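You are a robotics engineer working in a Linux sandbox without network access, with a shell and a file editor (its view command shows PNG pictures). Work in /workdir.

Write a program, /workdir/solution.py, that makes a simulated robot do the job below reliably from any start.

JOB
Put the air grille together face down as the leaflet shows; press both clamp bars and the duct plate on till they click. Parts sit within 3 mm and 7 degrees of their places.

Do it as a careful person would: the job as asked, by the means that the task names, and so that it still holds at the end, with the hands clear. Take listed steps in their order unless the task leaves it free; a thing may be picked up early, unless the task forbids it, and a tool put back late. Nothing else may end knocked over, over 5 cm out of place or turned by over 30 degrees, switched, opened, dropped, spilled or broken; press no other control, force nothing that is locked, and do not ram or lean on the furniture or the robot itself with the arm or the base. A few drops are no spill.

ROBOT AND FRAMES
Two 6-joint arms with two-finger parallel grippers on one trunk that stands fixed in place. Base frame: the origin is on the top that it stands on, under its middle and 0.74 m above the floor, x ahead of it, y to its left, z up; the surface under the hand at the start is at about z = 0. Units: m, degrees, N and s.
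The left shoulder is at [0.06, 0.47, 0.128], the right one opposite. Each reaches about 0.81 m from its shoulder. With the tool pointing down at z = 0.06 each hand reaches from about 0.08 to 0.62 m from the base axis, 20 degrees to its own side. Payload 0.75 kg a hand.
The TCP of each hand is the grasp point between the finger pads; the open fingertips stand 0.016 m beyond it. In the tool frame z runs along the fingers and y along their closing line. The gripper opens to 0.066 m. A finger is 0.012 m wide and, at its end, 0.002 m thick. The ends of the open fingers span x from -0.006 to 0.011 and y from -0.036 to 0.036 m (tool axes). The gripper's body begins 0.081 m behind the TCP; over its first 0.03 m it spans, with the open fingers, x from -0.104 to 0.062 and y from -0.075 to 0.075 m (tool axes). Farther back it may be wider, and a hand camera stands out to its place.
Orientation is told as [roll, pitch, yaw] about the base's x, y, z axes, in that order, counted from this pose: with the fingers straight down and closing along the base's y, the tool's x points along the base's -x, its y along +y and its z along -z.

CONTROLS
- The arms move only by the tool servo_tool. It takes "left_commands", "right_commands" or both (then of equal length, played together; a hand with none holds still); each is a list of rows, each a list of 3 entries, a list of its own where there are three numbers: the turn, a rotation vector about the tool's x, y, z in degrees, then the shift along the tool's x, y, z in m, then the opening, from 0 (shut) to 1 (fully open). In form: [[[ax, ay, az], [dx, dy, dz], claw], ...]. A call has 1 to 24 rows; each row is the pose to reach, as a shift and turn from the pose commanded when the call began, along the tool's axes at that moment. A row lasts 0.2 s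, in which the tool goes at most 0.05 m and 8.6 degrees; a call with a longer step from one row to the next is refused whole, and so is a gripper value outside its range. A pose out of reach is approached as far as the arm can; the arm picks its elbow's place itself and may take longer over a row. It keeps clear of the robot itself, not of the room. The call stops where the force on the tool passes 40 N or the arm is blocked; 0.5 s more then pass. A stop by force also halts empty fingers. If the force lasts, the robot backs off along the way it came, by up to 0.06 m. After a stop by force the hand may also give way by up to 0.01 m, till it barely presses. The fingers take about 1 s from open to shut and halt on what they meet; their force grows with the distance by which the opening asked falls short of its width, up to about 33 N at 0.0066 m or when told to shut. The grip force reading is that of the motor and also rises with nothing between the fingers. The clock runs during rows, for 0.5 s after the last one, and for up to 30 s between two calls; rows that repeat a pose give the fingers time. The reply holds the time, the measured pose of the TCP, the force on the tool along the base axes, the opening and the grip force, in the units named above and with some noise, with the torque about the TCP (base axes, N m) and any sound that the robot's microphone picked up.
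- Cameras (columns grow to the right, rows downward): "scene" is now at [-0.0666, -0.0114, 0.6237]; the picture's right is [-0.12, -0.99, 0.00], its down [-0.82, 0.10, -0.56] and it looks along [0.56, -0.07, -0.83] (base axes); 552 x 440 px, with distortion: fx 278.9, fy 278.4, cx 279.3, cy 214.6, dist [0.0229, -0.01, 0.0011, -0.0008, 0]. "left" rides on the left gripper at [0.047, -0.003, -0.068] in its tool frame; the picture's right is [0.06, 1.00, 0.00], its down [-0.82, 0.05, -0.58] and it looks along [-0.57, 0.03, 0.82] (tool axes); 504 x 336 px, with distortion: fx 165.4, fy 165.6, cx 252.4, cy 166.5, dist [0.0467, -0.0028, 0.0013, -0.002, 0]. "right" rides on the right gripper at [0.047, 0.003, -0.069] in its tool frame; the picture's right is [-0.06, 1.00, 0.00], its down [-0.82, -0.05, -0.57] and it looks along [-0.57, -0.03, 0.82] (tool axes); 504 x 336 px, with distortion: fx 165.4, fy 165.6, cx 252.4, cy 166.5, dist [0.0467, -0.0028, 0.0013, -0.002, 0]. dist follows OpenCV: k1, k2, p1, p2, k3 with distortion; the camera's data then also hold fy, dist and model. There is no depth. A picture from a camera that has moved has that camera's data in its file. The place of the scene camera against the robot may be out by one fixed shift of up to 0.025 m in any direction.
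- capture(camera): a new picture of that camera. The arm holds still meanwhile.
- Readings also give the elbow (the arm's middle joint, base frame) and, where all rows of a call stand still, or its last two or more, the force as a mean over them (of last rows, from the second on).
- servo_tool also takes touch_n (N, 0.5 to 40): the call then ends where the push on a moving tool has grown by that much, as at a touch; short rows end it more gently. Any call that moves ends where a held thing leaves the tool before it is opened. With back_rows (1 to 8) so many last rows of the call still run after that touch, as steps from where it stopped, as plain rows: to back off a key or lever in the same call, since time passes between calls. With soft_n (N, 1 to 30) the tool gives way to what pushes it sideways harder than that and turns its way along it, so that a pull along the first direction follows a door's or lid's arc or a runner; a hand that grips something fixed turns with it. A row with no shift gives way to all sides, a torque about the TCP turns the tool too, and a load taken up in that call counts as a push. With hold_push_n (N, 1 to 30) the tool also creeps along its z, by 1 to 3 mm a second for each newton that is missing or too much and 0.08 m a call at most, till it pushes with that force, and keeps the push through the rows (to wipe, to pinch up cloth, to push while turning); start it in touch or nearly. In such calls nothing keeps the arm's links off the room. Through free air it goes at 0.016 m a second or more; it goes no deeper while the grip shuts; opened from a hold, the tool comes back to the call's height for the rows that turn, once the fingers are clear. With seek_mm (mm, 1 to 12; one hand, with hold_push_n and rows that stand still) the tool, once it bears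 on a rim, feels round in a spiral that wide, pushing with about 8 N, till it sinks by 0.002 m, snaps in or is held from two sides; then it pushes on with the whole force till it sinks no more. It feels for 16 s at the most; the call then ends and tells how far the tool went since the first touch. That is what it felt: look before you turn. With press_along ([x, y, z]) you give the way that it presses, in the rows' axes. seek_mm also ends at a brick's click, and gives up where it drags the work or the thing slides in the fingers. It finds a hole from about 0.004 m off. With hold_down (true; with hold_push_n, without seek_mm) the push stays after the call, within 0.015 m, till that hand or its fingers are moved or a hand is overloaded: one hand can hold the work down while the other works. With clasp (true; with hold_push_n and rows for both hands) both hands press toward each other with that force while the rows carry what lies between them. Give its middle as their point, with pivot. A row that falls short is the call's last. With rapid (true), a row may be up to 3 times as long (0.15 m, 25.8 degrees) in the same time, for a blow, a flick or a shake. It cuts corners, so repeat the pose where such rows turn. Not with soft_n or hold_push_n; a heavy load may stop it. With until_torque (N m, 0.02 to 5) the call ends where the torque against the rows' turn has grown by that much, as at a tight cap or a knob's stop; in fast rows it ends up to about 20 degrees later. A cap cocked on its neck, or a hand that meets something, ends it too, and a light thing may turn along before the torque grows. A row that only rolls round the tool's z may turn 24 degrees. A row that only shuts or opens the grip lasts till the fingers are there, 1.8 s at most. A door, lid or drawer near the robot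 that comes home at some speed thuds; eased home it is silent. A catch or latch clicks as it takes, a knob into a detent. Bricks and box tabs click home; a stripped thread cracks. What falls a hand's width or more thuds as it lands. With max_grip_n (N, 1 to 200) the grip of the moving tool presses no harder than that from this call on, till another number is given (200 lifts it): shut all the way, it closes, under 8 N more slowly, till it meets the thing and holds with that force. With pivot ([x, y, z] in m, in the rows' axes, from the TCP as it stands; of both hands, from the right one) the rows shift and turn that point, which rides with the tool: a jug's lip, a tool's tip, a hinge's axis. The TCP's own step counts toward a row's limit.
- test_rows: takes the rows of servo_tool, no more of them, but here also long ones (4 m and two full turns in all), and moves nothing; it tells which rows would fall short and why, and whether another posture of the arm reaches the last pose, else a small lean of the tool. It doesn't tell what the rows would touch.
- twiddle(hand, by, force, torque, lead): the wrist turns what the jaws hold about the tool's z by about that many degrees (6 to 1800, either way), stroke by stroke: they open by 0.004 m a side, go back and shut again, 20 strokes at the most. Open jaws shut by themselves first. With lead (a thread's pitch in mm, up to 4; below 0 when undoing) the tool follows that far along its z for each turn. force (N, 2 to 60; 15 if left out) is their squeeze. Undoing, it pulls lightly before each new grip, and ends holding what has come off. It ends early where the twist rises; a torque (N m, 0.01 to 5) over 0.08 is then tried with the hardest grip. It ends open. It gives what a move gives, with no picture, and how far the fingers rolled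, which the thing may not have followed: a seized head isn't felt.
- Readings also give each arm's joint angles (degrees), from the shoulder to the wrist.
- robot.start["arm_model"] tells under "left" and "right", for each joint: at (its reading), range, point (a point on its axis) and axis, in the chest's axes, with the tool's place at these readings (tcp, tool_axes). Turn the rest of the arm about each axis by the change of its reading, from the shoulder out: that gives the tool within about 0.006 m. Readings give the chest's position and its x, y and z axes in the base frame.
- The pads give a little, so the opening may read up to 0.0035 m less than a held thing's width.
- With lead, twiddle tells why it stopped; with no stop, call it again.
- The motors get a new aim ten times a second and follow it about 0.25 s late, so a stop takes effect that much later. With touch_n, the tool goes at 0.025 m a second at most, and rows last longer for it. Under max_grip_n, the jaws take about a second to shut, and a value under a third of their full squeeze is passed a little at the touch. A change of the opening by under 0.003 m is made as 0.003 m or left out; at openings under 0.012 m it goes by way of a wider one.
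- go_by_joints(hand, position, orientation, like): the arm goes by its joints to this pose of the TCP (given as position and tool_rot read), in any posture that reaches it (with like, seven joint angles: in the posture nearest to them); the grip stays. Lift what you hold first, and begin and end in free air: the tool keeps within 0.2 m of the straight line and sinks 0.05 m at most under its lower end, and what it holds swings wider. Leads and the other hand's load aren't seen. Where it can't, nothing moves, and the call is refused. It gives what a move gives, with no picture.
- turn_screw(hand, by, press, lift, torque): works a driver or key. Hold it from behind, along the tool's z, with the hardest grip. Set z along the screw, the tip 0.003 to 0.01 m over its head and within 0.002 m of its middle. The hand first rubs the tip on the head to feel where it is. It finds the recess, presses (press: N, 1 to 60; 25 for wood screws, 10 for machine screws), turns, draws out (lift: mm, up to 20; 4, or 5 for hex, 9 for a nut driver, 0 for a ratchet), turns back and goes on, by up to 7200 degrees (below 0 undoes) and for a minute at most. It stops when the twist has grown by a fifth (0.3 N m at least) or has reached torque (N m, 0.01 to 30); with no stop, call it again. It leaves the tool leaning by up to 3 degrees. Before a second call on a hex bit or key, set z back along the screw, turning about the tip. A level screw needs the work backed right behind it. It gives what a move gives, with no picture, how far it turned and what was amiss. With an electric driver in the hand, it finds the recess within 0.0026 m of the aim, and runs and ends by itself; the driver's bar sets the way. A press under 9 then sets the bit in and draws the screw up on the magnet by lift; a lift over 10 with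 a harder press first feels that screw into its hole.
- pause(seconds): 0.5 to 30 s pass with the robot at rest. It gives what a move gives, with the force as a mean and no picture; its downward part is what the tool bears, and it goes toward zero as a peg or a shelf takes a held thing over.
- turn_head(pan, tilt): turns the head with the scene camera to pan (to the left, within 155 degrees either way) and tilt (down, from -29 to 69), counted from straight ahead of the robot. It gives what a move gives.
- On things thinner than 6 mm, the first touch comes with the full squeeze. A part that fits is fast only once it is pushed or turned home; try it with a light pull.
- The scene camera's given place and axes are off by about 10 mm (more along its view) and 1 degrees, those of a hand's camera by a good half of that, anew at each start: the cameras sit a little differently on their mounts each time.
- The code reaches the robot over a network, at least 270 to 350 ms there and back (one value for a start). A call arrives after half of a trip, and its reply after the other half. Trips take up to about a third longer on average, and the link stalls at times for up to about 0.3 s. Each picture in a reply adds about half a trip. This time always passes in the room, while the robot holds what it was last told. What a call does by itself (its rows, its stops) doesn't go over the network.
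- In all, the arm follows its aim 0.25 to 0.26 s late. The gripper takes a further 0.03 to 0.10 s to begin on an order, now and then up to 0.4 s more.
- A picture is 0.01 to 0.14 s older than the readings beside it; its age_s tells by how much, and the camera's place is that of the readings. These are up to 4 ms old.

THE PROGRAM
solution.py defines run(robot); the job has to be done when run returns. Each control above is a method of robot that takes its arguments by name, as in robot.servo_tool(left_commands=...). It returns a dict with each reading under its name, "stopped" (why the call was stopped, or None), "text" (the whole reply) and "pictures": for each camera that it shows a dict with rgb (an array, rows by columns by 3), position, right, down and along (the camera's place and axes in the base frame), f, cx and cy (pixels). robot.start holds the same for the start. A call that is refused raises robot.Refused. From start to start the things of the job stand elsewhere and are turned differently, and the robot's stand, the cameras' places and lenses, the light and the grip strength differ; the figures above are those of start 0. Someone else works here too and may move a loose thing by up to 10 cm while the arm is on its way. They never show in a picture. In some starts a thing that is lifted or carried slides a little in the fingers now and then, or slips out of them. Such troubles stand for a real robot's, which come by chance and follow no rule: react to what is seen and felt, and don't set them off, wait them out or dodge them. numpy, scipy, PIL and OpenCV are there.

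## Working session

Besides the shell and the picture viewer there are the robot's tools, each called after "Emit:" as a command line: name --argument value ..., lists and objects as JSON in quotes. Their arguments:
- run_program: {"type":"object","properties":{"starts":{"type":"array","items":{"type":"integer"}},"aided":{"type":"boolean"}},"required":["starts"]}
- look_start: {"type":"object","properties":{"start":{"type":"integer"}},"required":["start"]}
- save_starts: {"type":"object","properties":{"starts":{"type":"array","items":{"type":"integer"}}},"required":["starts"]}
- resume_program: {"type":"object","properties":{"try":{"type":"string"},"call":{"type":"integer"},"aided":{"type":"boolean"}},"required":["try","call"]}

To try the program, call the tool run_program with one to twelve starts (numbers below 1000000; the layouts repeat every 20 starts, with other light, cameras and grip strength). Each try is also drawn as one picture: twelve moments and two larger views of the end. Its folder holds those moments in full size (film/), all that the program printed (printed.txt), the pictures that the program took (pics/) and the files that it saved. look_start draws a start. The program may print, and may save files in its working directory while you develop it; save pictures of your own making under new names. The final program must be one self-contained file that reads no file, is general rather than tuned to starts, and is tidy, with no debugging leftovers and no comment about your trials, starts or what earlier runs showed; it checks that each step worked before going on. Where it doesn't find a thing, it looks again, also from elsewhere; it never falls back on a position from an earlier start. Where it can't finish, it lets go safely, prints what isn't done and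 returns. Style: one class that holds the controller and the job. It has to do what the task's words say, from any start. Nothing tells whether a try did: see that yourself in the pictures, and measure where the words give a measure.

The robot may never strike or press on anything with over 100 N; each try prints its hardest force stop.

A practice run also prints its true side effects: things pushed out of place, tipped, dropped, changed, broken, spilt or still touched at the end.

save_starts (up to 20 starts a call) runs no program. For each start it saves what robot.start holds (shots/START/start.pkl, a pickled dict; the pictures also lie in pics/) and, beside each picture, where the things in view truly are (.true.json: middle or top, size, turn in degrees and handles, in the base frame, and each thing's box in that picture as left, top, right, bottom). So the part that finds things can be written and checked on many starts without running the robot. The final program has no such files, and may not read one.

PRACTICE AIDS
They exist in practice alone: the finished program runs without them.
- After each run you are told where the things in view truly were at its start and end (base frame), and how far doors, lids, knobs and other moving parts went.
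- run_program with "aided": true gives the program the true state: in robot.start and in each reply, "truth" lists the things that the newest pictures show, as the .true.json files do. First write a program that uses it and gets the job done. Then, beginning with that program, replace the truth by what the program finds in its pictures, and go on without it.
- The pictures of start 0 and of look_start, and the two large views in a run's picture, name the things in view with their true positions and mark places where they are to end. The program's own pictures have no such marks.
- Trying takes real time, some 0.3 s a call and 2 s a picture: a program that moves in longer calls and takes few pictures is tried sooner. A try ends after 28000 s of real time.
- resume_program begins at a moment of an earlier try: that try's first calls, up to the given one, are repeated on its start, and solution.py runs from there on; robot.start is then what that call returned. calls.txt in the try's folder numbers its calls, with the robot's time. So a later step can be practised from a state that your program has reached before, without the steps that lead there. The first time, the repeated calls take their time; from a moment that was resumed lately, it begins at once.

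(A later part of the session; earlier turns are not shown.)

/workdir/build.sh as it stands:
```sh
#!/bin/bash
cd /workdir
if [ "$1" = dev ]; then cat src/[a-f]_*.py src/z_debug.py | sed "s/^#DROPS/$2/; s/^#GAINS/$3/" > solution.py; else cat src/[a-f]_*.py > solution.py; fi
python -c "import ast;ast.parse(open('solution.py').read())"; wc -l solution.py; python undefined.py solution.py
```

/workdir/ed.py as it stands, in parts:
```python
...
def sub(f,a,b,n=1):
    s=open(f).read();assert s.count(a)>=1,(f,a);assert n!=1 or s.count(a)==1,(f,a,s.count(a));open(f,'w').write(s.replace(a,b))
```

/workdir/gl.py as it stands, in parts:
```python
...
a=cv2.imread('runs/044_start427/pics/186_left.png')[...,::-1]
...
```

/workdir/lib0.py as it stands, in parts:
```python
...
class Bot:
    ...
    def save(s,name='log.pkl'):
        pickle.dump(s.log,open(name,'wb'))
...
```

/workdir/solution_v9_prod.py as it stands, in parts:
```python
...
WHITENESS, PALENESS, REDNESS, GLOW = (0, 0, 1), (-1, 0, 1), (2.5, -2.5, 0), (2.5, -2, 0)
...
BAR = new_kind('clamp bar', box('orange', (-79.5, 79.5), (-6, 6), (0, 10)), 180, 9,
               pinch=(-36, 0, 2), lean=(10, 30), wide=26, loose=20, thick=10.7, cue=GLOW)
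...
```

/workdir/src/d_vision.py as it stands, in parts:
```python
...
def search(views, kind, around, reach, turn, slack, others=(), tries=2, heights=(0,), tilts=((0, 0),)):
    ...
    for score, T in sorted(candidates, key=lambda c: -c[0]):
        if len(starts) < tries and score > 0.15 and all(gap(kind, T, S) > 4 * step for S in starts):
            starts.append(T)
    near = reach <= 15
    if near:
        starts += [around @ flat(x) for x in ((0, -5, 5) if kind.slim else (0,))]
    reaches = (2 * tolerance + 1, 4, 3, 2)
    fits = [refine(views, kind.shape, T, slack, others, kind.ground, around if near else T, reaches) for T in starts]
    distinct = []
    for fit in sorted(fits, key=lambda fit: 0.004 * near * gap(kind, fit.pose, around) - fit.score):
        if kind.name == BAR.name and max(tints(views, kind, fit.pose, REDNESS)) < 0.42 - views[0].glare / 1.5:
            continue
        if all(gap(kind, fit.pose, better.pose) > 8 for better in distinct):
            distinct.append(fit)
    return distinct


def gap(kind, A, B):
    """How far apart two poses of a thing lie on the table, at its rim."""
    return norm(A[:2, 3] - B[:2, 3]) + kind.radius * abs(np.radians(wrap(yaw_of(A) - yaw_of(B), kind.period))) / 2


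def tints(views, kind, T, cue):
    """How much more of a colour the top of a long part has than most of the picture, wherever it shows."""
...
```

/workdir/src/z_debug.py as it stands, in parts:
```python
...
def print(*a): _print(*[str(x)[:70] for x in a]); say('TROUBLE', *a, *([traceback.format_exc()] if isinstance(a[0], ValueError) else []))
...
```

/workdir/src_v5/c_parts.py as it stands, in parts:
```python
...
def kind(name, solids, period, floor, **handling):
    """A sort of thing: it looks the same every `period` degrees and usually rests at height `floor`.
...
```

```bash
cd /workdir; cat src/f_job.py
```

```text
# ---------------------------------------------------------------- the job

STEPS = ([(SLAT, flat(0, y, 4)) for y in range(-60, 61, 20)] + [(BAR, flat(x, 0, 24, 90)) for x in (-50, 50)]
         + [(CASSETTE, flat(z=34)), (PLATE, flat(z=36)), (SHUTTER, flat(z=59.5))])
OTHER = dict(left='right', right='left')
PARKING = dict(left=hand_at((250, 400, 210), -20), right=hand_at((250, -400, 210), 20))
MEETING = (290, 0, 140)                 # where one hand passes a part to the other
BETWEEN_SLATS = (-10, 0, 3.5)           # where a bar is held for pressing, so that no fingertip bears on a slat
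TRUNK_ROOM = 140                        # how far from the trunk a hand stays while it looks around
FARTHEST = 730                          # how far from a shoulder a part of the job may seem to lie
SEARCH_PLACES = [flat(x, y) for x, y in [*product((230, 420), (120, -120, 300, -300)), (600, 330), (600, -330)]]
# Stands from which a hand looks at a place: back, aside and up from it, then its turn and lean.
ABOVE, CLOSE_ABOVE = (40, 0, 200, 0, 8), (40, 0, 150, 0, 8)
LEFT_AND_RIGHT = (40, 50, 190, -20, 8), (40, -50, 150, 20, 8)
ALL_ROUND = (70, 75, 130, -40, 12), (20, 0, 190, 0, 8), (70, -75, 130, 40, 12)
# How far off an expected pose may be, along and about the thing's own axes.
SLID, LEVEL, TILTED = (3, 3, 0.05, 0.03, 0.03, 2), (10, 10, 3, 0.3, 0.3, 5), (10, 10, 6, 8, 8, 5)
PINCHED, SPOTTED, ROUGH = (10, 10, 6, 2, 8, 5), (30, 30, 10, 2, 2, 10), (30, 30, 10, 5, 5, 10)
FALLEN, FALLEN_BAR = (30, 30, 15, 20, 15, 10), (30, 30, 15, 2, 15, 10)


def expect(condition, trouble):
    """Breaks off the step in hand unless the condition holds."""
    if not condition:
        raise RuntimeError(trouble)


def new_thing(kind, T, strayed=False):
    """A thing at a pose; one that has `strayed` is only somewhere near it and may lie any way."""
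    return Record(identity=object(), kind=kind, pose=T, strayed=strayed, tidy=not strayed, tries=0)


def grips(kind):
    """The ways to hold a thing (tool in the thing's frame), each with its lean."""
    ways = product(range(*kind.lean, 5), range(kind.first, 360, kind.every), (1, -1) if kind.pinch[1] else (1,))
    return [(lean, flat(yaw=yaw) @ tips_at(np.multiply(kind.pinch, (1, side, 1)), 0, lean)) for lean, yaw, side in ways]


def facing_away(part):
    """The turn that makes a held part's x point away from the hand's camera."""
    return flat(yaw=180 * (part.in_hand[0, 0] > 0))


def bodies(things, without=None):
    return [(thing.kind.shape, thing.pose) for thing in things if thing not in (None, without)]


def side_of(T):
    return 'left' if T[1, 3] > 0 else 'right'


class GrilleJob:
    """The controller of both arms and the steps of the assembly."""

    def __init__(self, robot):
        self.robot = robot
        self.arms = {hand: Record(offsets=np.zeros(6), opening=OPEN, held=None, aim=None) for hand in SIDE}
        self.frame = None
        self.scene_shift = np.zeros(3)
        self.sightings = []
        self.loose = []
        self.placed = None
        self.fitted = []
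        self.clicked = False
        self.strictness = 1
        self.note(robot.start)
        for hand, arm in self.arms.items():
            arm.mount = find_mount(make_view(robot.start['pictures'][hand]), hand, arm.width)

    # ------------------------------------------------------------ moving

    def note(self, reply):
        self.reply = reply
        for sound in re.findall(r'snap|pop', reply['text'].partition('heard')[2]):
            self.clicked = sound == 'snap'
        for hand, arm in self.arms.items():
            turn = Rotation.from_euler('xyz', reply[hand + '_tool_rot'], degrees=True).as_rotvec(degrees=True)
            arm.read = pose(1000 * np.array(reply[hand + '_position']), turn) @ DOWN
            arm.width = 1000 * reply[hand + '_grip_width']
            if arm.held:
                arm.held.pose = self.tool(hand) @ arm.held.in_hand

    def tool(self, hand):
        """Where the tool really is: the joint readings corrected by their learnt offsets."""
        arm = self.arms[hand]
        return tool_pose(hand, joint_angles(hand, arm.read) + arm.offsets)

    def joints_for(self, hand, T):
        return joint_angles(hand, T) - self.arms[hand].offsets

    def reachable(self, hand, T, spare=0):
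        if stretch(hand, T) > 604 - spare:
            return False
        joints = self.joints_for(hand, T)
        return (stretch(hand, tool_pose(hand, joints)) < LONGEST - spare
                and (JOINT_RANGES[0] + 3 < joints).all() and (joints < JOINT_RANGES[1] - 3).all())

    def take_hold(self, hand):
        """Commands an arm in free air to stay where it is, which makes the commanded pose known."""
        arm = self.arms[hand]
        arm.aim = tool_pose(hand, joint_angles(hand, arm.read) + joint_play(hand, arm.read)[0])
        turn = Rotation.from_matrix((arm.aim @ DOWN)[:3, :3]).as_euler('xyz', degrees=True)
        self.note(self.robot.go_by_joints(hand=hand, position=list(arm.aim[:3, 3] / 1000), orientation=list(turn)))

    def send(self, hand, aims, **options):
        """Plays commanded poses as rows."""
        arm = self.arms[hand]
        for first in range(0, len(aims), 24):
            batch = aims[first:first + 24]
            steps = [unpose(inv(arm.aim) @ aim) for aim in batch]
            rows = [[list(step[3:]), list(step[:3] / 1000), arm.opening / OPEN] for step in steps]
            self.note(self.robot.servo_tool(**{hand + '_commands': rows}, **options))
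            arm.aim = batch[-1]
            expect(not self.reply['stopped'], self.reply['stopped'])
            expect('out of reach' not in self.reply['text'], f'the {hand} arm fell short')
            if arm.held:
                expect(arm.width > arm.held.kind.thick - 1.4, f'the {arm.held.kind.name} has slipped out')

    def follow(self, hand, path, settle=2):
        """Runs through joint positions, aiming past the sag and the friction of each joint."""
        path, aims = np.clip(path, *JOINT_RANGES), []
        for before, joints in zip(path, path[1:]):
            sag, band = joint_play(hand, tool_pose(hand, joints))
            aims.append(tool_pose(hand, joints + sag + band * np.clip((joints - before) / 0.03, -1, 1)))
        self.send(hand, aims + aims[-1:] * settle + [tool_pose(hand, path[-1] + sag)])

    def line(self, hand, start, goal, pace):
        return [self.joints_for(hand, between(start, goal, share)) for share in shares(start, goal, pace)]

    def glide(self, hand, goal, pace=15):
        """Goes straight to a pose."""
        self.follow(hand, self.line(hand, self.tool(hand), goal, pace))

    def rise(self, hand, height):
        self.glide(hand, within_reach(hand, withdrawn(self.tool(hand), height)))

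    def travel(self, hand, goal, height=120):
        """Goes up to a safe height, swings over by the joints and comes down on a pose."""
        start = self.tool(hand)
        up, over = (within_reach(hand, raised(T, max(0, height - T[2, 3]))) for T in (start, goal))
        swing = np.linspace(self.joints_for(hand, up), self.joints_for(hand, over), 9)
        poses = [tool_pose(hand, joints) for joints in swing]
        count = np.ceil(8 * max(rows_needed(A, B, 35) for A, B in zip(poses, poses[1:]))) + 1
        self.follow(hand, self.line(hand, start, up, 25)[:-1] + list(np.linspace(swing[0], swing[-1], int(count)))
                    + self.line(hand, over, goal, 25)[1:])

    def steady(self, hand, goal, tolerance=0.7):
        """Goes to a nearby pose and aims anew until the readings agree with it."""
        upright = level(goal @ DOWN)
        for _ in range(5):
            miss = unpose(inv(upright) @ self.tool(hand) @ inv(goal) @ upright)
            if (abs(miss) < tolerance * np.array([1, 1, 2, 1, 1, 0.6])).all():
                break
            self.glide(hand, goal)

    def grip(self, hand, opening):
        arm = self.arms[hand]
        arm.opening = opening
        self.send(hand, [arm.aim] * 3)

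    def shut(self, hand):
        """Shuts the fingers; it does no harm if the other hand loses its hold as they take over."""
        try:
            self.grip(hand, 0)
        except RuntimeError as trouble:
            expect(self.has_lost(OTHER[hand]), trouble)
            for side in SIDE:
                self.take_hold(side)
            self.grip(hand, 0)

    def has_lost(self, hand):
        return f'({hand} hand): the held thing left' in self.reply['text']

    def press(self, hand):
        """Pushes straight down, harder and harder until a click is heard, and eases off again."""
        still, down = [self.arms[hand].aim] * 12, list(-self.tool(hand)[2, :3])
        for force in (10, 14, 18, 22, 26, 30, 30):
            if not self.clicked:
                self.send(hand, still, hold_push_n=force, press_along=down)
        self.send(hand, still, hold_push_n=2, press_along=down)

    def lift_off(self, hand, height=45):
        """Rises from a press or a stop, after which the commanded pose is not known."""
        arm = self.arms[hand]
        goal = within_reach(hand, withdrawn(self.tool(hand), height))
        for _ in range(3):
            arm.aim = tool_pose(hand, joint_angles(hand, arm.read))
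            if goal[2, 3] - self.tool(hand)[2, 3] > 15:
                self.glide(hand, goal)
        self.take_hold(hand)

    def park(self, hand):
        if norm(self.tool(hand)[:3, 3] - PARKING[hand][:3, 3]) > 30:
            self.travel(hand, PARKING[hand], 160)

    # ------------------------------------------------------------ seeing

    def look(self, camera):
        view = make_view(self.robot.capture(camera=camera)['pictures'][camera])
        if camera in SIDE:
            arm = self.arms[camera]
            view.camera = self.tool(camera) @ arm.mount
            hide_fingers(view, self.tool(camera), arm.width + (1 if arm.held else 0))
        else:
            view.camera[:3, 3] += self.scene_shift
        return view

    def overview(self):
        """A picture of the whole work place, with both arms out of the way."""
        for hand in SIDE:
            self.park(hand)
        return self.look('scene')

    def hover(self, hand, T, stand):
        """Looks down on a place."""
        back, aside, height, turn, lean = stand
        yaw = heading(hand, T[:3, 3])
        position = apply(flat(*T[:2, 3], 0, yaw), (-back, aside, height))
        position[:2] *= max(TRUNK_ROOM / norm(position[:2]), 1)
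        self.park(OTHER[hand])
        self.arms[hand].opening = OPEN
        self.travel(hand, within_reach(hand, hand_at(position, yaw + turn, lean)))
        return self.look(hand)

    def look_all_round(self, T):
        hand = self.free_hand(T)
        return [self.hover(hand, T, stand) for stand in ALL_ROUND]

    def watch(self, hand):
        self.arms[hand].opening = OPEN
        self.travel(hand, self.lookout(hand), 150)
        self.sight_frame(self.look(hand), 15, 4)

    def sight(self, views, thing, reach, turn, slack=LEVEL, least=0.5, heights=(0,)):
        """Finds a thing near where it was last seen and notes its pose; False if it is not there."""
        others = bodies([self.frame] + [arm.held for arm in self.arms.values()], without=thing)
        # A burnt-out picture shows fewer edges, and not the ends of a slat, from which its height is told.
        if views[0].glare and thing.kind is SLAT and slack is LEVEL:
            slack = SLID
        fits = search(views, thing.kind, thing.pose, reach, turn, slack, others, 2 if reach < 30 else 10, heights)
        for fit in fits:
            if fit.score > least * self.strictness * (1 - 0.8 * views[0].glare):
                thing.pose = fit.pose
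                return True
        return False

    def sight_frame(self, view, reach=9, turn=2, least=0.45):
        self.frame.pose = level(self.frame.pose)
        expect(self.sight([view], self.frame, reach, turn, least=least), 'the frame is not where it was')

    def known(self):
        return [self.frame] + [part for part in self.loose if not part.strayed]

    def beside(self, part, distance):
        """The long parts that lie alongside a part within a distance, other than as they were laid out."""
        limits, here = (80, distance, 16, 20), inv(level(part.pose))
        return [p for p in self.known() if p.kind.slim and p is not part and not (p.tidy and part.tidy)
                and (abs(np.r_[apply(here, p.pose[:3, 3]), wrap(yaw_of(here @ p.pose), 180)]) < limits).all()]

    def spot(self, view, kind):
        """Where things of a kind seem to lie in the scene camera's picture, the likeliest first."""
        fits = search([view], kind, flat(350, 0, kind.floor), 400, 180, SPOTTED, tries=12 if kind.radius < 90 else 6)
        fits = [fit for fit in fits if norm(fit.pose[:2, 3]) > TRUNK_ROOM and fit.pose[0, 3] > 40
                and norm(fit.pose[:2, 3] - shoulder(side_of(fit.pose))[:2]) < FARTHEST]
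        return [new_thing(kind, level(fit.pose, kind.floor)) for fit in fits if fit.score > 0.85 * fits[0].score]

    def calibrate(self, hand, thing):
        """Learns the offsets of the joint readings from looks at a thing that lies level; False if it is not seen."""
        for stand, reach in zip(LEFT_AND_RIGHT, (55, 35)):
            thing.pose = level(thing.pose, thing.kind.floor)
            if not self.sight([self.hover(hand, thing.pose, stand)], thing, reach, 9, ROUGH):
                return False
            in_tool = inv(self.tool(hand)) @ thing.pose
            self.sightings.append((hand, thing, joint_angles(hand, self.arms[hand].read), in_tool))
            for side, offsets in joint_offsets(self.sightings).items():
                self.arms[side].offsets = offsets
            thing.pose = level(self.tool(hand) @ in_tool, thing.kind.floor)
        return True

    def calibrate_on(self, hand, kind, overview):
        """Finds a thing in an overview, or else in new ones with the head turned, and calibrates an arm on it."""
        pan, tilt = self.robot.start['head pan, tilt']
        for turn in (None, 12, -12, 0):
            if turn is not None:
                self.note(self.robot.turn_head(pan=pan + turn, tilt=tilt))
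                overview = self.overview()
            for thing in self.spot(overview, kind)[:2]:
                thing.spotted = thing.pose
                if self.calibrate(hand, thing):
                    return thing

    def get_bearings(self):
        """Finds the frame and the parts, and learns the errors of both arms and of the scene camera."""
        overview = self.overview()
        self.frame = self.calibrate_on('right', FRAME, overview)
        expect(self.frame, 'the frame is not to be found')
        shift = (self.frame.pose - self.frame.spotted)[:3, 3]
        self.scene_shift += shift
        overview.camera[:3, 3] += shift
        cassette = self.calibrate_on('right', CASSETTE, overview)
        if not self.calibrate('left', self.frame):
            self.frame = self.calibrate_on('left', FRAME, self.overview()) or self.frame
< truncated lines 305-506 >
...is not None, 'the frame is out of reach')
        self.grasp(hand, self.frame, grip, LEVEL)
        try:
            self.glide(hand, level(goal, self.frame.pose[2, 3]) @ inv(self.frame.in_hand), 5)
        finally:
            self.release(hand)
        self.rise(hand, 45)
        self.sight_frame(self.hover(hand, goal, CLOSE_ABOVE), 15, 5)

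    def approach(self, part, seat):
        """Brings a hand over a part and tells whether it is there."""
        hand, grip = self.plan_pick(part, seat)
        if not hand:
            return False
        racked = part.kind is SLAT and part.tidy
        self.park(OTHER[hand])
        self.arms[hand].opening = SLAT.wide if racked else OPEN
        self.travel(hand, within_reach(hand, part.pose @ grip @ flat(part.kind.aback, 0, -60)))
        return self.sight([self.look(hand)], part, 12 if racked else 20, 90 if part.kind in SHUTTERS else 8,
                          LEVEL if part.kind.slim else TILTED, 0.7 if part.kind.slim and part.tidy else 0.5,
                          (0, -8) if part.tidy else (0,)) and self.may_lie(part.kind, part.pose)

    def leads(self, kind):
        """The known loose parts of a kind and, when they are used up, the places where one might be."""
        yield from sorted((part for part in self.loose if part.kind.name == kind.name), key=lambda p: p.tries // 3)
        overview = self.overview()
        explain(overview, bodies(self.known()))
        likely = [thing.pose for form in ((FLAT_SLAT, SLAT) if kind is SLAT else (kind,))
                  for thing in self.spot(overview, form)[:2]]
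        for T in likely + [self.frame.pose] + SEARCH_PLACES:
            self.loose.append(new_thing(kind, T, strayed=True))
            yield self.loose[-1]

    def find(self, kind, seat):
        """A loose part of this kind, with a hand over it."""
        for part in self.leads(kind):
            for _ in range(3):
                if part.strayed and not self.hunt(part):
                    break
                # Between a fallen slat and one that stands there is no room for a finger, so it waits its turn.
                if part.kind is FLAT_SLAT and any(p.kind is SLAT and p.tries < 3 for p in self.beside(part, 40)):
                    break
                if self.approach(part, seat):
                    return part
                part.strayed = True
            if part.strayed:
                self.loose.remove(part)
        raise RuntimeError(f'no {kind.name} is to be found')

    def pick(self, kind, seat):
        """Finds a part and lifts it."""
        self.shift_frame(self.seats_in_reach)
        part = self.find(kind, seat)
        if part.kind.slim and part.tidy:
            part.pose = level(part.pose)
        # Should the grip fail, the part is looked for anew.
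        part.strayed = True
        hand, grip = self.plan_pick(part, seat)
        expect(hand, f'the {kind.name} is out of reach')
        self.park(OTHER[hand])
        self.grasp(hand, part, grip, LEVEL if part.kind.slim else TILTED, 6 if part.tidy else 14)
        self.loose.remove(part)
        self.rise(hand, 30)
        return hand

    def hand_over(self, giver):
        """Passes a slat or bar to the other hand, which takes it a quarter turn further round."""
        taker, part = OTHER[giver], self.arms[giver].held
        kind, side = part.kind.rolled, SIDE[giver]
        middle = part.in_hand @ facing_away(part) @ flat(z=part.kind.top / 2)
        self.park(taker)
        self.travel(giver, pose(MEETING, (-45 * side, 0, 0)) @ inv(middle), MEETING[2])
        quarter_turn = pose(turn=(90 * side, 0, 0)) @ flat(0, 0, -kind.top / 2, 180)
        turned = new_thing(kind, self.tool(giver) @ middle @ quarter_turn)
        turned.tidy = False
        grip = tips_at(kind.pinch, 0, 20)
        self.arms[taker].opening = OPEN
        self.travel(taker, turned.pose @ flat(-15, 0, 70) @ grip, 0)
        views = []
        for aside in (-50 * np.sign(turned.pose[2, 1]), 0):
            self.glide(taker, turned.pose @ flat(-15, aside, 45) @ grip)
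            views.append(self.look(taker))
        fits = search(views, OFFERED_SLAT if kind is SLAT else kind, turned.pose, 15, 9, PINCHED, (), 6, (0, -7, 7))
        expect(fits and fits[0].score > 0.4 * self.strictness, f'the {kind.name} is not seen in the other hand')
        turned.pose = fits[0].pose
        self.arms[giver].held = None
        try:
            self.grasp(taker, turned, grip)
        finally:
            self.arms[giver].held = part
        self.release(giver)
        self.rise(giver, 60)
        self.park(giver)
        return taker

    def above(self, part, height):
        """The tool's pose for holding a part over its seat with its underside at a height."""
        return self.frame.pose @ raised(part.seat, height - part.seat[2, 3]) @ inv(part.in_hand)

    def bring_over(self, hand, seat):
        """Carries the held part to its seat, the way round that suits the arm best."""
        part = self.arms[hand].held
        kind, grip = part.kind, inv(part.in_hand)
        self.shift_frame(lambda frame, spare: any(self.reachable(hand, mouth @ grip, spare - 6)
                                                  for mouth in self.mouths(frame, kind, seat)))
        strains = [self.strain(hand, within_reach(hand, mouth @ grip), self.watcher(hand, kind))
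                   + stretch(hand, mouth @ grip) - stretch(hand, within_reach(hand, mouth @ grip))
                   for mouth in self.mouths(self.frame.pose, kind, seat)]
        part.seat = seat @ flat(yaw=kind.period * np.argmin(strains))
        if kind in (CASSETTE, PLATE):
            self.watch(OTHER[hand])
        else:
            self.park(OTHER[hand])
        # Held a little ahead, a long part leaves the near rim in view and shows its own near end well.
        first = self.above(part, kind.mouth + 18) @ pose((0 if kind in (CASSETTE, PLATE) else -12, 0, 0))
        self.travel(hand, within_reach(hand, first), max(first[2, 3] + 35, min(self.tool(hand)[2, 3], 170)))
        self.measure(hand, afresh=True)

    def line_up(self, hand, part):
        for _ in range(4):
            self.steady(hand, self.above(part, part.kind.mouth + (4 if part.tidy else 7)))
            miss = self.measure(hand)
            if abs(miss[:2]).max() < 0.9 and abs(miss[5]) < (2 if part.kind in SHUTTERS else 0.6):
                return
        expect(abs(miss[:2]).max() < 3, f'the {part.kind.name} cannot be brought over its seat')

    def dip(self, hand, part):
        """Lowers a slat or bar until it is seen below the rim. Gives the way it tips if an end catches, else 0."""
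        before = part.in_hand
        for depth in (7, 12, 17):
            self.glide(hand, self.above(part, part.kind.mouth - depth), 4)
            height = self.measure(hand)[2] + part.seat[2, 3]
            tipped = unpose(inv(before) @ part.in_hand)[4]
            if abs(tipped) > 1.6:
                return np.sign(tipped)
            if height < part.kind.mouth - 6:
                break
        return 0

    def enter(self, hand, part):
        """Works a slat or bar past the rim, moving it away from an end that catches there."""
        # The far end tips the part more readily, so it is the better side to err on.
        part.in_hand = part.in_hand @ flat(0.5 * np.sign(part.in_hand[0, 0]))
        for _ in range(4):
            self.line_up(hand, part)
            way = self.dip(hand, part)
            if not way:
                return
            self.rise(hand, 14)
            part.in_hand = part.in_hand @ flat(-2 * way)
        raise RuntimeError(f'the {part.kind.name} catches on the rim')

    def lower_in(self, hand, seat):
        """Lines the held part up over its seat and lowers it in."""
        part = self.arms[hand].held
        kind = part.kind
        self.bring_over(hand, seat)
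        if kind.slim:
            self.enter(hand, part)
        else:
            self.line_up(hand, part)
            self.glide(hand, self.above(part, kind.mouth - 3), 4)
        if kind is SLAT:
            self.steady(hand, self.above(part, 19))
        self.clicked = False
        self.glide(hand, self.above(part, seat[2, 3] + (kind in (BAR, PLATE))), 5)
        miss = self.measure(hand)
        # A slat that has sunk in the fingers seems higher than it is; it only has to be down between the teeth.
        leeway = 10 if kind is SLAT else 4.5 if part.tidy else 7
        expect(self.clicked or miss[2] < leeway and abs(miss[3:5]).max() < 5, f'the {kind.name} did not go in')

    def leave(self, hand):
        """Lets go of the part in its seat."""
        self.placed = self.arms[hand].held
        self.release(hand)

    def press_home(self, hand):
        """Presses the held part and lets go of it if it clicks. A bar is first gripped near its middle."""
        part = self.arms[hand].held
        if part.kind is BAR and not self.clicked:
            self.grip(hand, BAR.loose)
            seated = self.frame.pose @ raised(part.seat, 1)
            tools = [seated @ facing_away(part) @ tips_at(BETWEEN_SLATS, 0, lean) for lean in range(10, 36, 5)]
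            self.steady(hand, min(tools, key=lambda T: max(stretch(hand, T), LONGEST - 15)), 0.8)
            part.in_hand = inv(self.tool(hand)) @ seated
            self.grip(hand, 0)
        try:
            self.press(hand)
        finally:
            if self.clicked:
                self.leave(hand)
        self.lift_off(hand)
        return self.clicked

    def place(self, kind, seat):
        """Takes a part, turns it the right way up, and leaves it in its seat. Gives the hand that did so."""
        hand = next((hand for hand, arm in self.arms.items() if arm.held), None) or self.pick(kind, seat)
        if kind.slim and self.arms[hand].held.kind is not kind:
            hand = self.hand_over(hand)
        if kind not in (BAR, PLATE):
            self.lower_in(hand, seat)
            self.leave(hand)
            self.rise(hand, 45)
            return hand
        for presses in range(4):
            # A bar that goes into its seat and will not click is upside down.
            if kind is BAR and presses == 2:
                hand = self.hand_over(self.hand_over(hand))
            self.lower_in(hand, seat)
            if self.press_home(hand):
                return hand
            expect(not self.placed, f'the {kind.name} came loose again')
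        raise RuntimeError(f'the {kind.name} did not click')

    def confirm(self, views):
        """Whether the part just placed is seen in its seat; if so, it counts as part of the frame from now on."""
        part, work = self.placed, assembled(self.fitted + [self.placed])
        fits = search(views, work, level(self.frame.pose), 9, 2, LEVEL)
        if not fits or fits[0].score < 0.45 * self.strictness:
            return False
        self.frame.pose = fits[0].pose
        part.pose = self.frame.pose @ part.seat
        slack = (0.7, 0.7, 1, 1, 0.7, 0.5) if part.kind.slim else (3, 3, 3, 3, 3, 5)
        if not self.sight(views, part, 1, 0, slack) or (abs(self.off_seat(part)) > (3, 3, 4, 5, 5, 6)).any():
            return False
        self.fitted.append(part)
        self.frame.kind, self.placed = work, None
        return True

    def fit(self, kind, seat):
        """Puts a part into its seat and checks it, from all round if the first look leaves doubt."""
        if not self.placed:
            hand = self.place(kind, seat)
            self.arms[hand].opening = OPEN
            self.glide(hand, within_reach(hand, self.tool(hand) @ pose((-10, 0, 0))))
            if self.confirm([self.look(hand)]):
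                return
            self.find_frame()
        if kind in (BAR, PLATE) and not self.clicked or not self.confirm(self.look_all_round(self.frame.pose)):
            self.loose.insert(0, new_thing(kind, self.frame.pose @ seat, strayed=True))
            self.placed = None
            raise RuntimeError(f'the {kind.name} is not in its seat')

    def put_back(self, hand):
        """Sets the held part down where it was taken from; a long one that had strayed, before or behind the frame."""
        part = self.arms[hand].held
        places = [part.home]
        if part.kind.slim and not part.tidy:
            square = flat(*self.frame.pose[:2, 3], 0, wrap(yaw_of(self.frame.pose), 90))
            places = [square @ flat(x, 0, 0, yaw) for x, yaw in product((-128, 128), (90, -90))]
        goal = min((place @ inv(part.in_hand) for place in places), key=lambda T: self.strain(hand, raised(T, 25)))
        self.park(OTHER[hand])
        self.travel(hand, within_reach(hand, raised(goal, 25)), goal[2, 3] + part.kind.mouth + 45)
        self.steady(hand, within_reach(hand, raised(goal, 12)))
        self.glide(hand, within_reach(hand, goal), 5)
        self.loose.insert(0, new_thing(part.kind, part.pose, strayed=True))
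        self.release(hand)
        self.rise(hand, 45)

    def free_hands(self, let_go):
        """Gets both hands into the open and notes where a part fell; puts a held part back if told to `let_go`."""
        for hand, arm in self.arms.items():
            if arm.held and (self.has_lost(hand) or arm.width < arm.held.kind.thick - 1.2):
                self.loose.insert(0, new_thing(arm.held.kind, arm.held.pose, strayed=True))
                arm.held = None
        for hand, arm in sorted(self.arms.items(), key=lambda item: item[1].held is not None):
            if self.tool(hand)[2, 3] < 200:
                self.lift_off(hand, 50)
            else:
                self.take_hold(hand)
            if arm.held and let_go:
                self.put_back(hand)

    def persist(self, step, attempts):
        """Carries out a step, getting clear and starting it anew after each mishap; False if it never works."""
        for attempt in range(attempts):
            # In poor light even a true fit scores low, so a little less is asked each time.
            self.strictness = 1 - 0.025 * attempt
            try:
                if attempt:
                    self.free_hands(let_go=attempt % 2 == 0)
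                    if self.frame:
                        self.find_frame()
                step()
                return True
            except (RuntimeError, ValueError, self.robot.Refused) as trouble:
                print(trouble)
        return False

    def stand_clear(self):
        self.free_hands(let_go=True)
        for hand in SIDE:
            self.park(hand)

    def run(self):
        self.persist(self.stand_clear, 2)
        if self.persist(self.get_bearings, 3):
            for kind, seat in STEPS:
                if not self.persist(partial(self.fit, kind, seat), 10):
                    break
        self.persist(self.stand_clear, 3)
        missing = [kind.name for kind, _ in STEPS[len(self.fitted):]]
        print('Not fitted: ' + ', '.join(missing) if missing else 'The grille is assembled.')


def run(robot):
    GrilleJob(robot).run()
```

```bash
cd /workdir; python - <<'E'
from PIL import Image
import glob
fs=sorted(glob.glob('runs/048_start1006/pics/*_left.png'))[-3:]
print(fs)
ims=[Image.open(f) for f in fs]
W=Image.new('RGB',(504*3,336))
for i,m in enumerate(ims): W.paste(m,(504*i,0))
W.save('v/a.png')
E
cat gl.py | head -30; sed -n 1,60p src/d_vision.py
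```

```text
['runs/048_start1006/pics/461_left.png', 'runs/048_start1006/pics/464_left.png', 'runs/048_start1006/pics/466_left.png']
import glob,os,numpy as np,cv2,collections
R=collections.defaultdict(list)
ds=glob.glob('runs/04[34]_start*')+glob.glob('runs/03[456]_start*')+glob.glob('runs/024_start51')+glob.glob('runs/019_start4')
for d in ds:
    for c in ('left','right'):
        for f in sorted(glob.glob(f'{d}/pics/*_{c}.png'))[:60:3]:
            a=cv2.imread(f)
            R[d[5:],c].append(((a[...,1]>250).mean(),(a.min(2)>245).mean()))
L=sorted(R,key=lambda k:-np.max(np.array(R[k])[:,0]))
for k in L[:8]: A=np.array(R[k]);print(k,'G',np.percentile(A[:,0],[0,50,100]).round(2),'all',np.percentile(A[:,1],[0,50,100]).round(2))
print(len(L),np.percentile([np.max(np.array(R[k])[:,0]) for k in L],[50,75,90,95]).round(3))
a=cv2.imread('runs/044_start427/pics/186_left.png')[...,::-1]
print([tuple(a[v,u]) for u,v in ((300,75),(296,90),(322,95),(345,80),(370,90),(130,110))])

# ---------------------------------------------------------------- fitting models to pictures

CHANNELS = np.array([[0.3, 0.5, 0.2], [2.5, -2.5, 0], [0, 2.5, -2.5]])    # light, red-green, green-blue


def distort(view, points):
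    """Pixels of points given in the camera's frame."""
    x, y = np.moveaxis(points[..., :2] / np.maximum(points[..., 2:], 1), -1, 0)
    k1, k2, p1, p2 = view.dist[:4]
    r = np.minimum(x * x + y * y, 6)
    gain = 1 + k1 * r + k2 * r * r
    return np.stack([x * gain + 2 * p1 * x * y + p2 * (r + 2 * x * x),
                     y * gain + 2 * p2 * x * y + p1 * (r + 2 * y * y)], -1) * view.focal + view.centre


def project(view, points):
    return distort(view, apply(inv(view.camera), points))


def rays_of(view, pixels):
    rays = np.c_[(pixels - view.centre) / view.focal, np.ones(len(pixels))]
    for _ in range(8):
        rays[:, :2] += 0.8 * (pixels - distort(view, 10 * rays)) / view.focal
    return rays @ view.camera[:3, :3].T / norm(rays, axis=1, keepdims=True)


def make_view(picture):
    """A picture with its lens, its reported pose (`camera`) and the share that is burnt out, if large (`glare`)."""
    camera = np.eye(4)
    axes = np.transpose([picture['right'], picture['down'], picture['along']])
    camera[:3, :3] = Rotation.from_matrix(axes).as_matrix()
    camera[:3, 3] = 1000 * np.array(picture['position'])
    rgb = cv2.GaussianBlur(np.asarray(picture['rgb'], np.float32), (0, 0), 0.6)
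    burnt_out = np.mean(rgb[..., 1] > 250)
    return Record(rgb=rgb, camera=camera, dist=picture['dist'], size=np.array(rgb.shape[1::-1]),
                  focal=np.array([picture['f'], picture['fy']]), centre=np.array([picture['cx'], picture['cy']]),
                  hidden=np.zeros(rgb.shape[:2], bool), explained=np.zeros((8, *rgb.shape[:2]), bool),
                  glare=burnt_out * (burnt_out > 0.08), fingers=[], maps={})


def features(rgb):
    """Brightness and two colour differences, in a form that does not change with the exposure."""
    return np.log(rgb + 20) @ CHANNELS.T.astype(np.float32)


def bearing(vectors):
    """Directions in the picture, in sixteenths of a turn."""
    return np.arctan2(vectors[:, 1], vectors[:, 0]) * 8 / np.pi


def outline(view, shape, T, others=(), ground='table', clip=True):
    """The edges of a model at pose T that should show, and the step across each."""
    eye, points = view.camera[:3, 3], apply(T, shape.points)
    pixels = project(view, points)
    seen = (points - eye) @ view.camera[:3, 2] > 10
    if clip:
        seen &= ((pixels > 3) & (pixels < view.size - 4)).all(1)
        seen[seen] = ~view.hidden[tuple(pixels[seen].round().astype(int).T[::-1])] | (shape.emphasis[seen] > 1)
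    index = np.flatnonzero(seen)
```

```bash
cd /workdir; sed -n 300,510p src/f_job.py
```

```text
        self.scene_shift += shift
        overview.camera[:3, 3] += shift
        cassette = self.calibrate_on('right', CASSETTE, overview)
        if not self.calibrate('left', self.frame):
            self.frame = self.calibrate_on('left', FRAME, self.overview()) or self.frame
        rack = self.calibrate_on('left', RACK, overview)
        slats = [new_thing(SLAT, rack.pose @ flat(0, 28 * k)) for k in range(-3, 4) if rack]
        self.loose = sorted(slats, key=lambda slat: slat.pose[0, 3]) + [cassette] * bool(cassette)
        for kind, count in ((BAR, 2), (PLATE, 1), (SHUTTER, 1)):
            self.loose += self.spot(overview, kind)[:count]

    def find_frame(self):
        """Looks for the frame anew, in case it was moved. If it does not show, a fallen part may be covering it."""
        hand = self.free_hand(self.frame.pose)
        self.frame.pose = level(self.frame.pose, 0)
        for stand in (ABOVE, *ALL_ROUND):
            if self.sight([self.hover(hand, self.frame.pose, stand)], self.frame, 120, 45):
                break
        self.park(hand)

    def may_lie(self, kind, T):
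        """Whether a loose part can have this pose: it is not one of those fitted, nor does it pierce the frame."""
        seated = [self.frame.pose @ other.seat for other in self.fitted if other.kind.name == kind.name]
        ridge = apply(T, [(x, 0, kind.top + 6) for x in range(-70, 71, 2)])
        return (all(gap(kind, T, seat) > 10 or T[2, 3] > seat[2, 3] + 8 for seat in seated)
                and not (kind.slim and buried([(FRAME.shape, self.frame.pose)], ridge)))

    def hunt(self, part):
        """Looks from three sides for a part that has strayed; False if it is not near."""
        around = level(part.pose, 0)
        views = self.look_all_round(around)
        self.sight(views, self.frame, 9, 2)
        for view in views:
            explain(view, bodies(self.known()))
        forms = (SLAT, FLAT_SLAT) if part.kind.name == SLAT.name else (BAR if part.kind.slim else part.kind,)
        tilts = [(0, 0), (0, -12), (0, 12)] + [(-12, 0), (12, 0)] * (not part.kind.slim)
        slack, heights = FALLEN_BAR if BAR in forms else FALLEN, (1, *range(10, part.kind.mouth + 3, 12))
        found = [(fit, kind) for kind in forms for fit in
                 search(views, kind, around, 120, 180, slack, bodies([self.frame]), 8, heights, tilts)
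                 if fit.score > (0.42 if kind.slim else 0.35) * self.strictness and self.may_lie(kind, fit.pose)
                 and (kind.name != SLAT.name or np.median(tints(views, kind, fit.pose, PALENESS)) > 0.08)]
        if not found:
            return False
        fit, kind = max(found, key=lambda pair: pair[0].score)
        part.kind, part.pose, part.strayed, part.tidy = kind, fit.pose, False, False
        return True

    def measure(self, hand, afresh=False):
        """How far the held part is from its seat. A part that hides the frame is watched by the other hand."""
        part = self.arms[hand].held
        if part.kind in (CASSETTE, PLATE):
            views = [self.look(OTHER[hand])]
            expect(self.sight(views, self.frame, 6, 2, SLID, 0.25), 'the frame is not where it was')
            expect(self.sight(views, part, 15, 6 if afresh else 2, (10, 10, 6, 3, 3, 5), least=0.45)
                   or self.sight(views, part, 25, 15, TILTED, 0.45, (0, -8)), f'the {part.kind.name} has slid')
        else:
            view = self.look(hand)
            # The lower the hand, the more of the frame is hidden behind its own wall.
            self.sight_frame(view, 12 if afresh else 5, least=np.interp(part.pose[2, 3], (20, 62), (0.22, 0.38)))
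            self.sight_held(view, part, afresh)
        part.in_hand = inv(self.tool(hand)) @ part.pose
        return self.off_seat(part)

    def sight_held(self, view, part, afresh):
        """Finds how a part really lies in the fingers of the hand that looks; `afresh` if it may have slid far."""
        if part.kind.slim:
            turn = facing_away(part)
            part.pose = follow_ends(view, part.kind, part.pose @ turn, afresh) @ turn
            return
        pads = flat(*part.kind.pinch, part.kind.first)
        slides = [(0, 0, 0)] + afresh * list(product((0, -5, 5), (0, -5), (0, -10, 10)))
        fits = [refine([view], part.kind.shape, part.pose @ pads @ pose((x, 0, z), (0, pitch, 0)) @ inv(pads),
                       (3 if afresh else 1, 1, 2, 2, 3, 3), bodies([self.frame]),
                       reaches=(8, 5, 3, 2) if afresh else (4, 3, 2)) for x, z, pitch in slides]
        fit = max(fits, key=lambda fit: fit.score - norm(unpose(inv(part.pose) @ fit.pose)) / 200)
        expect(fit.score > 0.35, f'the {part.kind.name} has slid')
        part.pose = fit.pose

    def off_seat(self, part):
        return unpose(inv(self.frame.pose @ part.seat) @ part.pose)

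    # ------------------------------------------------------------ planning

    def free_hand(self, T):
        """The empty hand that is nearer to a place."""
        hand = side_of(T)
        return OTHER[hand] if self.arms[hand].held else hand

    def strain(self, hand, T, other=None):
        """How awkward a pose is for an arm; infinite if it is out of reach."""
        if not self.reachable(hand, T):
            return np.inf
        return 0.4 * max(stretch(hand, T) - 560, 0) + 0.07 * abs(joint_angles(hand, T)[5]) + crowding(T, other)

    def plan(self, hand, thing, goals, other=None):
        """The best grip on a thing (tool in its frame) for taking it to one of the goals; None if there is none."""
        obstacles = bodies([body for body in self.known() if norm((body.pose - thing.pose)[:3, 3]) < 250], thing)
        options = []
        for lean, grip in grips(thing.kind):
            cost = lean + self.strain(hand, raised(thing.pose @ grip, 25))
            if cost < np.inf:
                cost += min(self.strain(hand, goal @ grip, other) for goal in goals)
                cost += 10 * buried(obstacles, apply(thing.pose @ grip, hand_points(thing.kind.wide)))
                options.append((cost, grip))
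        cost, grip = min(options, key=lambda option: option[0], default=(np.inf, None))
        return grip if cost < np.inf else None

    def mouths(self, frame, kind, seat):
        """The poses of a part just over its seat, each way round that it may lie there."""
        over = raised(frame @ seat, kind.mouth + 10 - seat[2, 3])
        return [over @ flat(yaw=yaw) for yaw in range(0, 360, kind.period)]

    def watcher(self, hand, kind):
        return self.lookout(OTHER[hand]) if kind in (CASSETTE, PLATE) else None

    def plan_pick(self, part, seat):
        """The hand that is to take a part, and its grip; if need be, one that cannot reach the seat as yet."""
        near = side_of(part.pose)
        seats = self.mouths(self.frame.pose, part.kind, seat)
        choices = [(near, seats), (OTHER[near], seats), (near, [part.pose])]
        if part.kind is FLAT_SLAT:
            choices = [('right', [part.pose]), ('left', [part.pose])]
        for kind, (hand, goals) in product(SHUTTERS if part.kind in SHUTTERS else [part.kind], choices):
            part.kind = kind
            grip = self.plan(hand, part, goals, self.watcher(hand, kind))
            if grip is not None:
                return hand, grip
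        return None, None

    def lookout(self, hand):
        """The pose from which a hand's camera sees the frame over a corner."""
        centre = self.frame.pose[:3, 3]
        yaw = heading(hand, centre)
        yaw += np.clip(wrap(yaw_of(self.frame.pose) + 45 - yaw, 90), -25, 25)
        return hand_at(apply(flat(*centre[:2], 0, yaw), (-165, 0, 175)), yaw, 40)

    def seats_in_reach(self, frame, spare):
        """Whether all seats still to fill could be reached, with some length of arm to `spare`."""
        return all(any(self.reachable('right' if kind in (CASSETTE, PLATE) else 'left', mouth @ grip, spare)
                       for mouth in self.mouths(frame, kind, seat)[:1] for _, grip in grips(kind)[::-1])
                   for kind, seat in STEPS[len(self.fitted):])

    # ------------------------------------------------------------ handling

    def grasp(self, hand, thing, grip, slack=None, margin=6):
        """Comes down on a thing and shuts the fingers on it; looks once more first if it may be off by `slack`."""
        arm, kind = self.arms[hand], thing.kind
        clear = flat(z=kind.top - kind.pinch[2] + margin)
        neighbours = self.beside(thing, 25) if kind.slim else []
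        if kind is SLAT and any(other.kind is FLAT_SLAT for other in neighbours):
            grip = raised(grip, 5)
        # Of a slat that leans on something, the fingers reach both edges only if they lean less than it does.
        aim = pose(turn=(-np.degrees(thing.pose[2, 1]) / 2, 0, 0)) @ grip if kind is FLAT_SLAT else grip
        # Less of an opening gets past a neighbour; after a miss, the other opening is tried.
        wide = kind.thick + 6 if kind.slim and (thing.tries + bool(neighbours)) % 2 else kind.wide
        arm.opening = wide if kind.slim else max(wide, 40)
        self.travel(hand, thing.pose @ clear @ aim @ flat(kind.aback), min(self.tool(hand)[2, 3] - 10, 120))
        if slack:
            expect(self.sight([self.look(hand)], thing, 6, 2, slack, 0.45), f'the {kind.name} is not where it was')
        arm.opening = wide
        self.steady(hand, thing.pose @ clear @ aim, 1.5)
        thing.tries += 1
        if kind is FLAT_SLAT:
            # The fingertips have to stay on the ground while they shut, so each miss calls for a deeper aim.
            self.glide(hand, raised(thing.pose @ aim, -2 * min(thing.tries, 3)), 4)
        else:
            self.steady(hand, thing.pose @ aim, 1)
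        seen = inv(self.tool(hand)) @ thing.pose
        self.shut(hand)
        if kind in (BAR, FLAT_SLAT) and abs(arm.width - kind.rolled.thick) < abs(arm.width - kind.thick):
            thing.kind = kind.rolled
        if abs(arm.width - thing.kind.thick) > 1.4:
            thing.kind = kind
            self.grip(hand, wide)
            raise RuntimeError(f'the fingers missed the {kind.name}')
        # Shutting centres the thing between the pads and, unless they meet only its edges, turns it parallel to them.
        tips, kept = pose((3, 0, 16)), (thing.kind is FLAT_SLAT, 1, 0)
        miss = unpose(inv(tips) @ seen @ grip @ tips)
        thing.in_hand = tips @ pose(miss[:3] * (1, 0, 1), miss[3:] * kept) @ inv(grip @ tips)
        thing.home = thing.pose
        arm.held = thing

    def release(self, hand):
        arm = self.arms[hand]
        kind, arm.held = arm.held.kind, None
        self.grip(hand, kind.loose)

    def shift_frame(self, in_reach):
        """Slides the frame as little as is needed to make `in_reach(frame pose, spare length)` hold."""
        start = level(self.frame.pose)
        if in_reach(start, 0 if self.fitted else 6):
            return
        corners = list(product((-105, 105), (-105, 105), (0,)))

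        def bother(T):
            """The boards lie close by on both sides, so going sideways counts for more."""
            before, after = apply(start, corners)[:, 1], apply(T, corners)[:, 1]
            return gap(FRAME, start, T) + 3 * max(after.max() - before.max(), before.min() - after.min(), 0)

        goals = sorted((flat(x, y) @ start @ flat(yaw=yaw) for x, y, yaw in
                        product(range(-100, 1, 10), range(-90, 91, 10), range(-25, 26, 5))), key=bother)
        goal = next((T for T in goals if in_reach(T, 12)), None)
        expect(goal is not None, 'the frame is out of reach')
        hand = self.free_hand(start)
        self.sight_frame(self.hover(hand, start, CLOSE_ABOVE))
        grip = self.plan(hand, self.frame, [raised(goal, 25)])
        expect(grip is not None, 'the frame is out of reach')
        self.grasp(hand, self.frame, grip, LEVEL)
        try:
            self.glide(hand, level(goal, self.frame.pose[2, 3]) @ inv(self.frame.in_hand), 5)
        finally:
```

View /workdir/v/a.png

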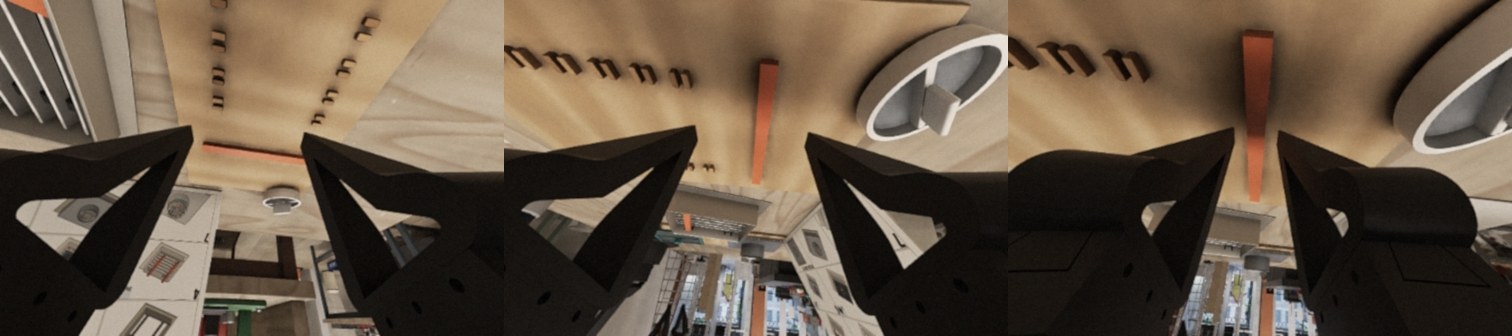

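```bash
cd /workdir; python - <<'E'
from ed import *
sub(V,"""    distinct = []
    for fit in sorted(fits, key=lambda fit: 0.004 * near * gap(kind, fit.pose, around) - fit.score):
        if kind.name == BAR.name and max(tints(views, kind, fit.pose, REDNESS)) < 0.42 - views[0].glare / 1.5:
            continue
""","""    # A bar is told from other long edges by its colour, which fades where the picture is burnt out.
    if kind.name == BAR.name and not (near and views[0].glare):
        fits = [fit for fit in fits if max(tints(views, kind, fit.pose, REDNESS)) > 0.42 - views[0].glare / 1.5]
    distinct = []
    for fit in sorted(fits, key=lambda fit: 0.004 * near * gap(kind, fit.pose, around) - fit.score):
""")
E
sed -n 222,240p src/d_vision.py; ./build.sh dev "MODE = 'glare'"
```

```text
    starts = []
    for score, T in sorted(candidates, key=lambda c: -c[0]):
        if len(starts) < tries and score > 0.15 and all(gap(kind, T, S) > 4 * step for S in starts):
            starts.append(T)
    near = reach <= 15
    if near:
        starts += [around @ flat(x) for x in ((0, -5, 5) if kind.slim else (0,))]
    reaches = (2 * tolerance + 1, 4, 3, 2)
    fits = [refine(views, kind.shape, T, slack, others, kind.ground, around if near else T, reaches) for T in starts]
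    # A bar is told from other long edges by its colour, which fades where the picture is burnt out.
    if kind.name == BAR.name and not (near and views[0].glare):
        fits = [fit for fit in fits if max(tints(views, kind, fit.pose, REDNESS)) > 0.42 - views[0].glare / 1.5]
    distinct = []
    for fit in sorted(fits, key=lambda fit: 0.004 * near * gap(kind, fit.pose, around) - fit.score):
        if all(gap(kind, fit.pose, better.pose) > 8 for better in distinct):
            distinct.append(fit)
    return distinct


1714 solution.py
undefined []
no attr [] unused methods [] unused globals [] long []
```

Emit:
run_program --starts '[1006]' --aided true

```text
start 1006: the program ran to its end; ended at 1223 s after 572 calls; force stops 0; side effects: none; picture: runs/049_start1006/film.png
truly, at the start (base frame, m): grille frame middle [0.38, -0.033, 0.022], turned -170.0 degrees; grille slat middle [0.22, 0.218, 0.019], turned -88.0 degrees; grille slat middle [0.248, 0.219, 0.019], turned -88.0 degrees; grille slat middle [0.276, 0.22, 0.019], turned -88.0 degrees; grille slat middle [0.304, 0.221, 0.019], turned -88.0 degrees; grille slat middle [0.332, 0.221, 0.019], turned -88.0 degrees; grille slat middle [0.36, 0.222, 0.019], turned -88.0 degrees; grille slat middle [0.388, 0.223, 0.019], turned -88.0 degrees; filter cassette middle [0.227, -0.291, 0.021], turned 175.0 degrees; draught shutter middle [0.56, 0.296, 0.027], turned 132.0 degrees; clamp bar middle [0.422, 0.224, 0.014], turned 2.0 degrees; clamp bar middle [0.454, 0.225, 0.014], turned 2.0 degrees; duct plate middle [0.485, -0.275, 0.032], turned -90.0 degrees; grille slat board middle [0.375, 0.223, 0.009], turned -88.0 degrees; grille filter board middle [0.39, -0.275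, 0.005], turned -90.0 degrees; air grille leaflet middle [0.676, -0.03, 0.133], turned -90.0 degrees
truly, at the end (base frame, m): grille frame middle [0.377, -0.033, 0.022], turned 169.0 degrees; draught shutter middle [0.376, -0.032, 0.079], turned 167.0 degrees; duct plate middle [0.377, -0.033, 0.059], turned -101.0 degrees; grille filter board middle [0.39, -0.275, 0.005], turned -90.0 degrees; grille slat board middle [0.375, 0.223, 0.009], turned -88.0 degrees
the clamp bar did not go in
the clamp bar did not go in
The grille is assembled.
```

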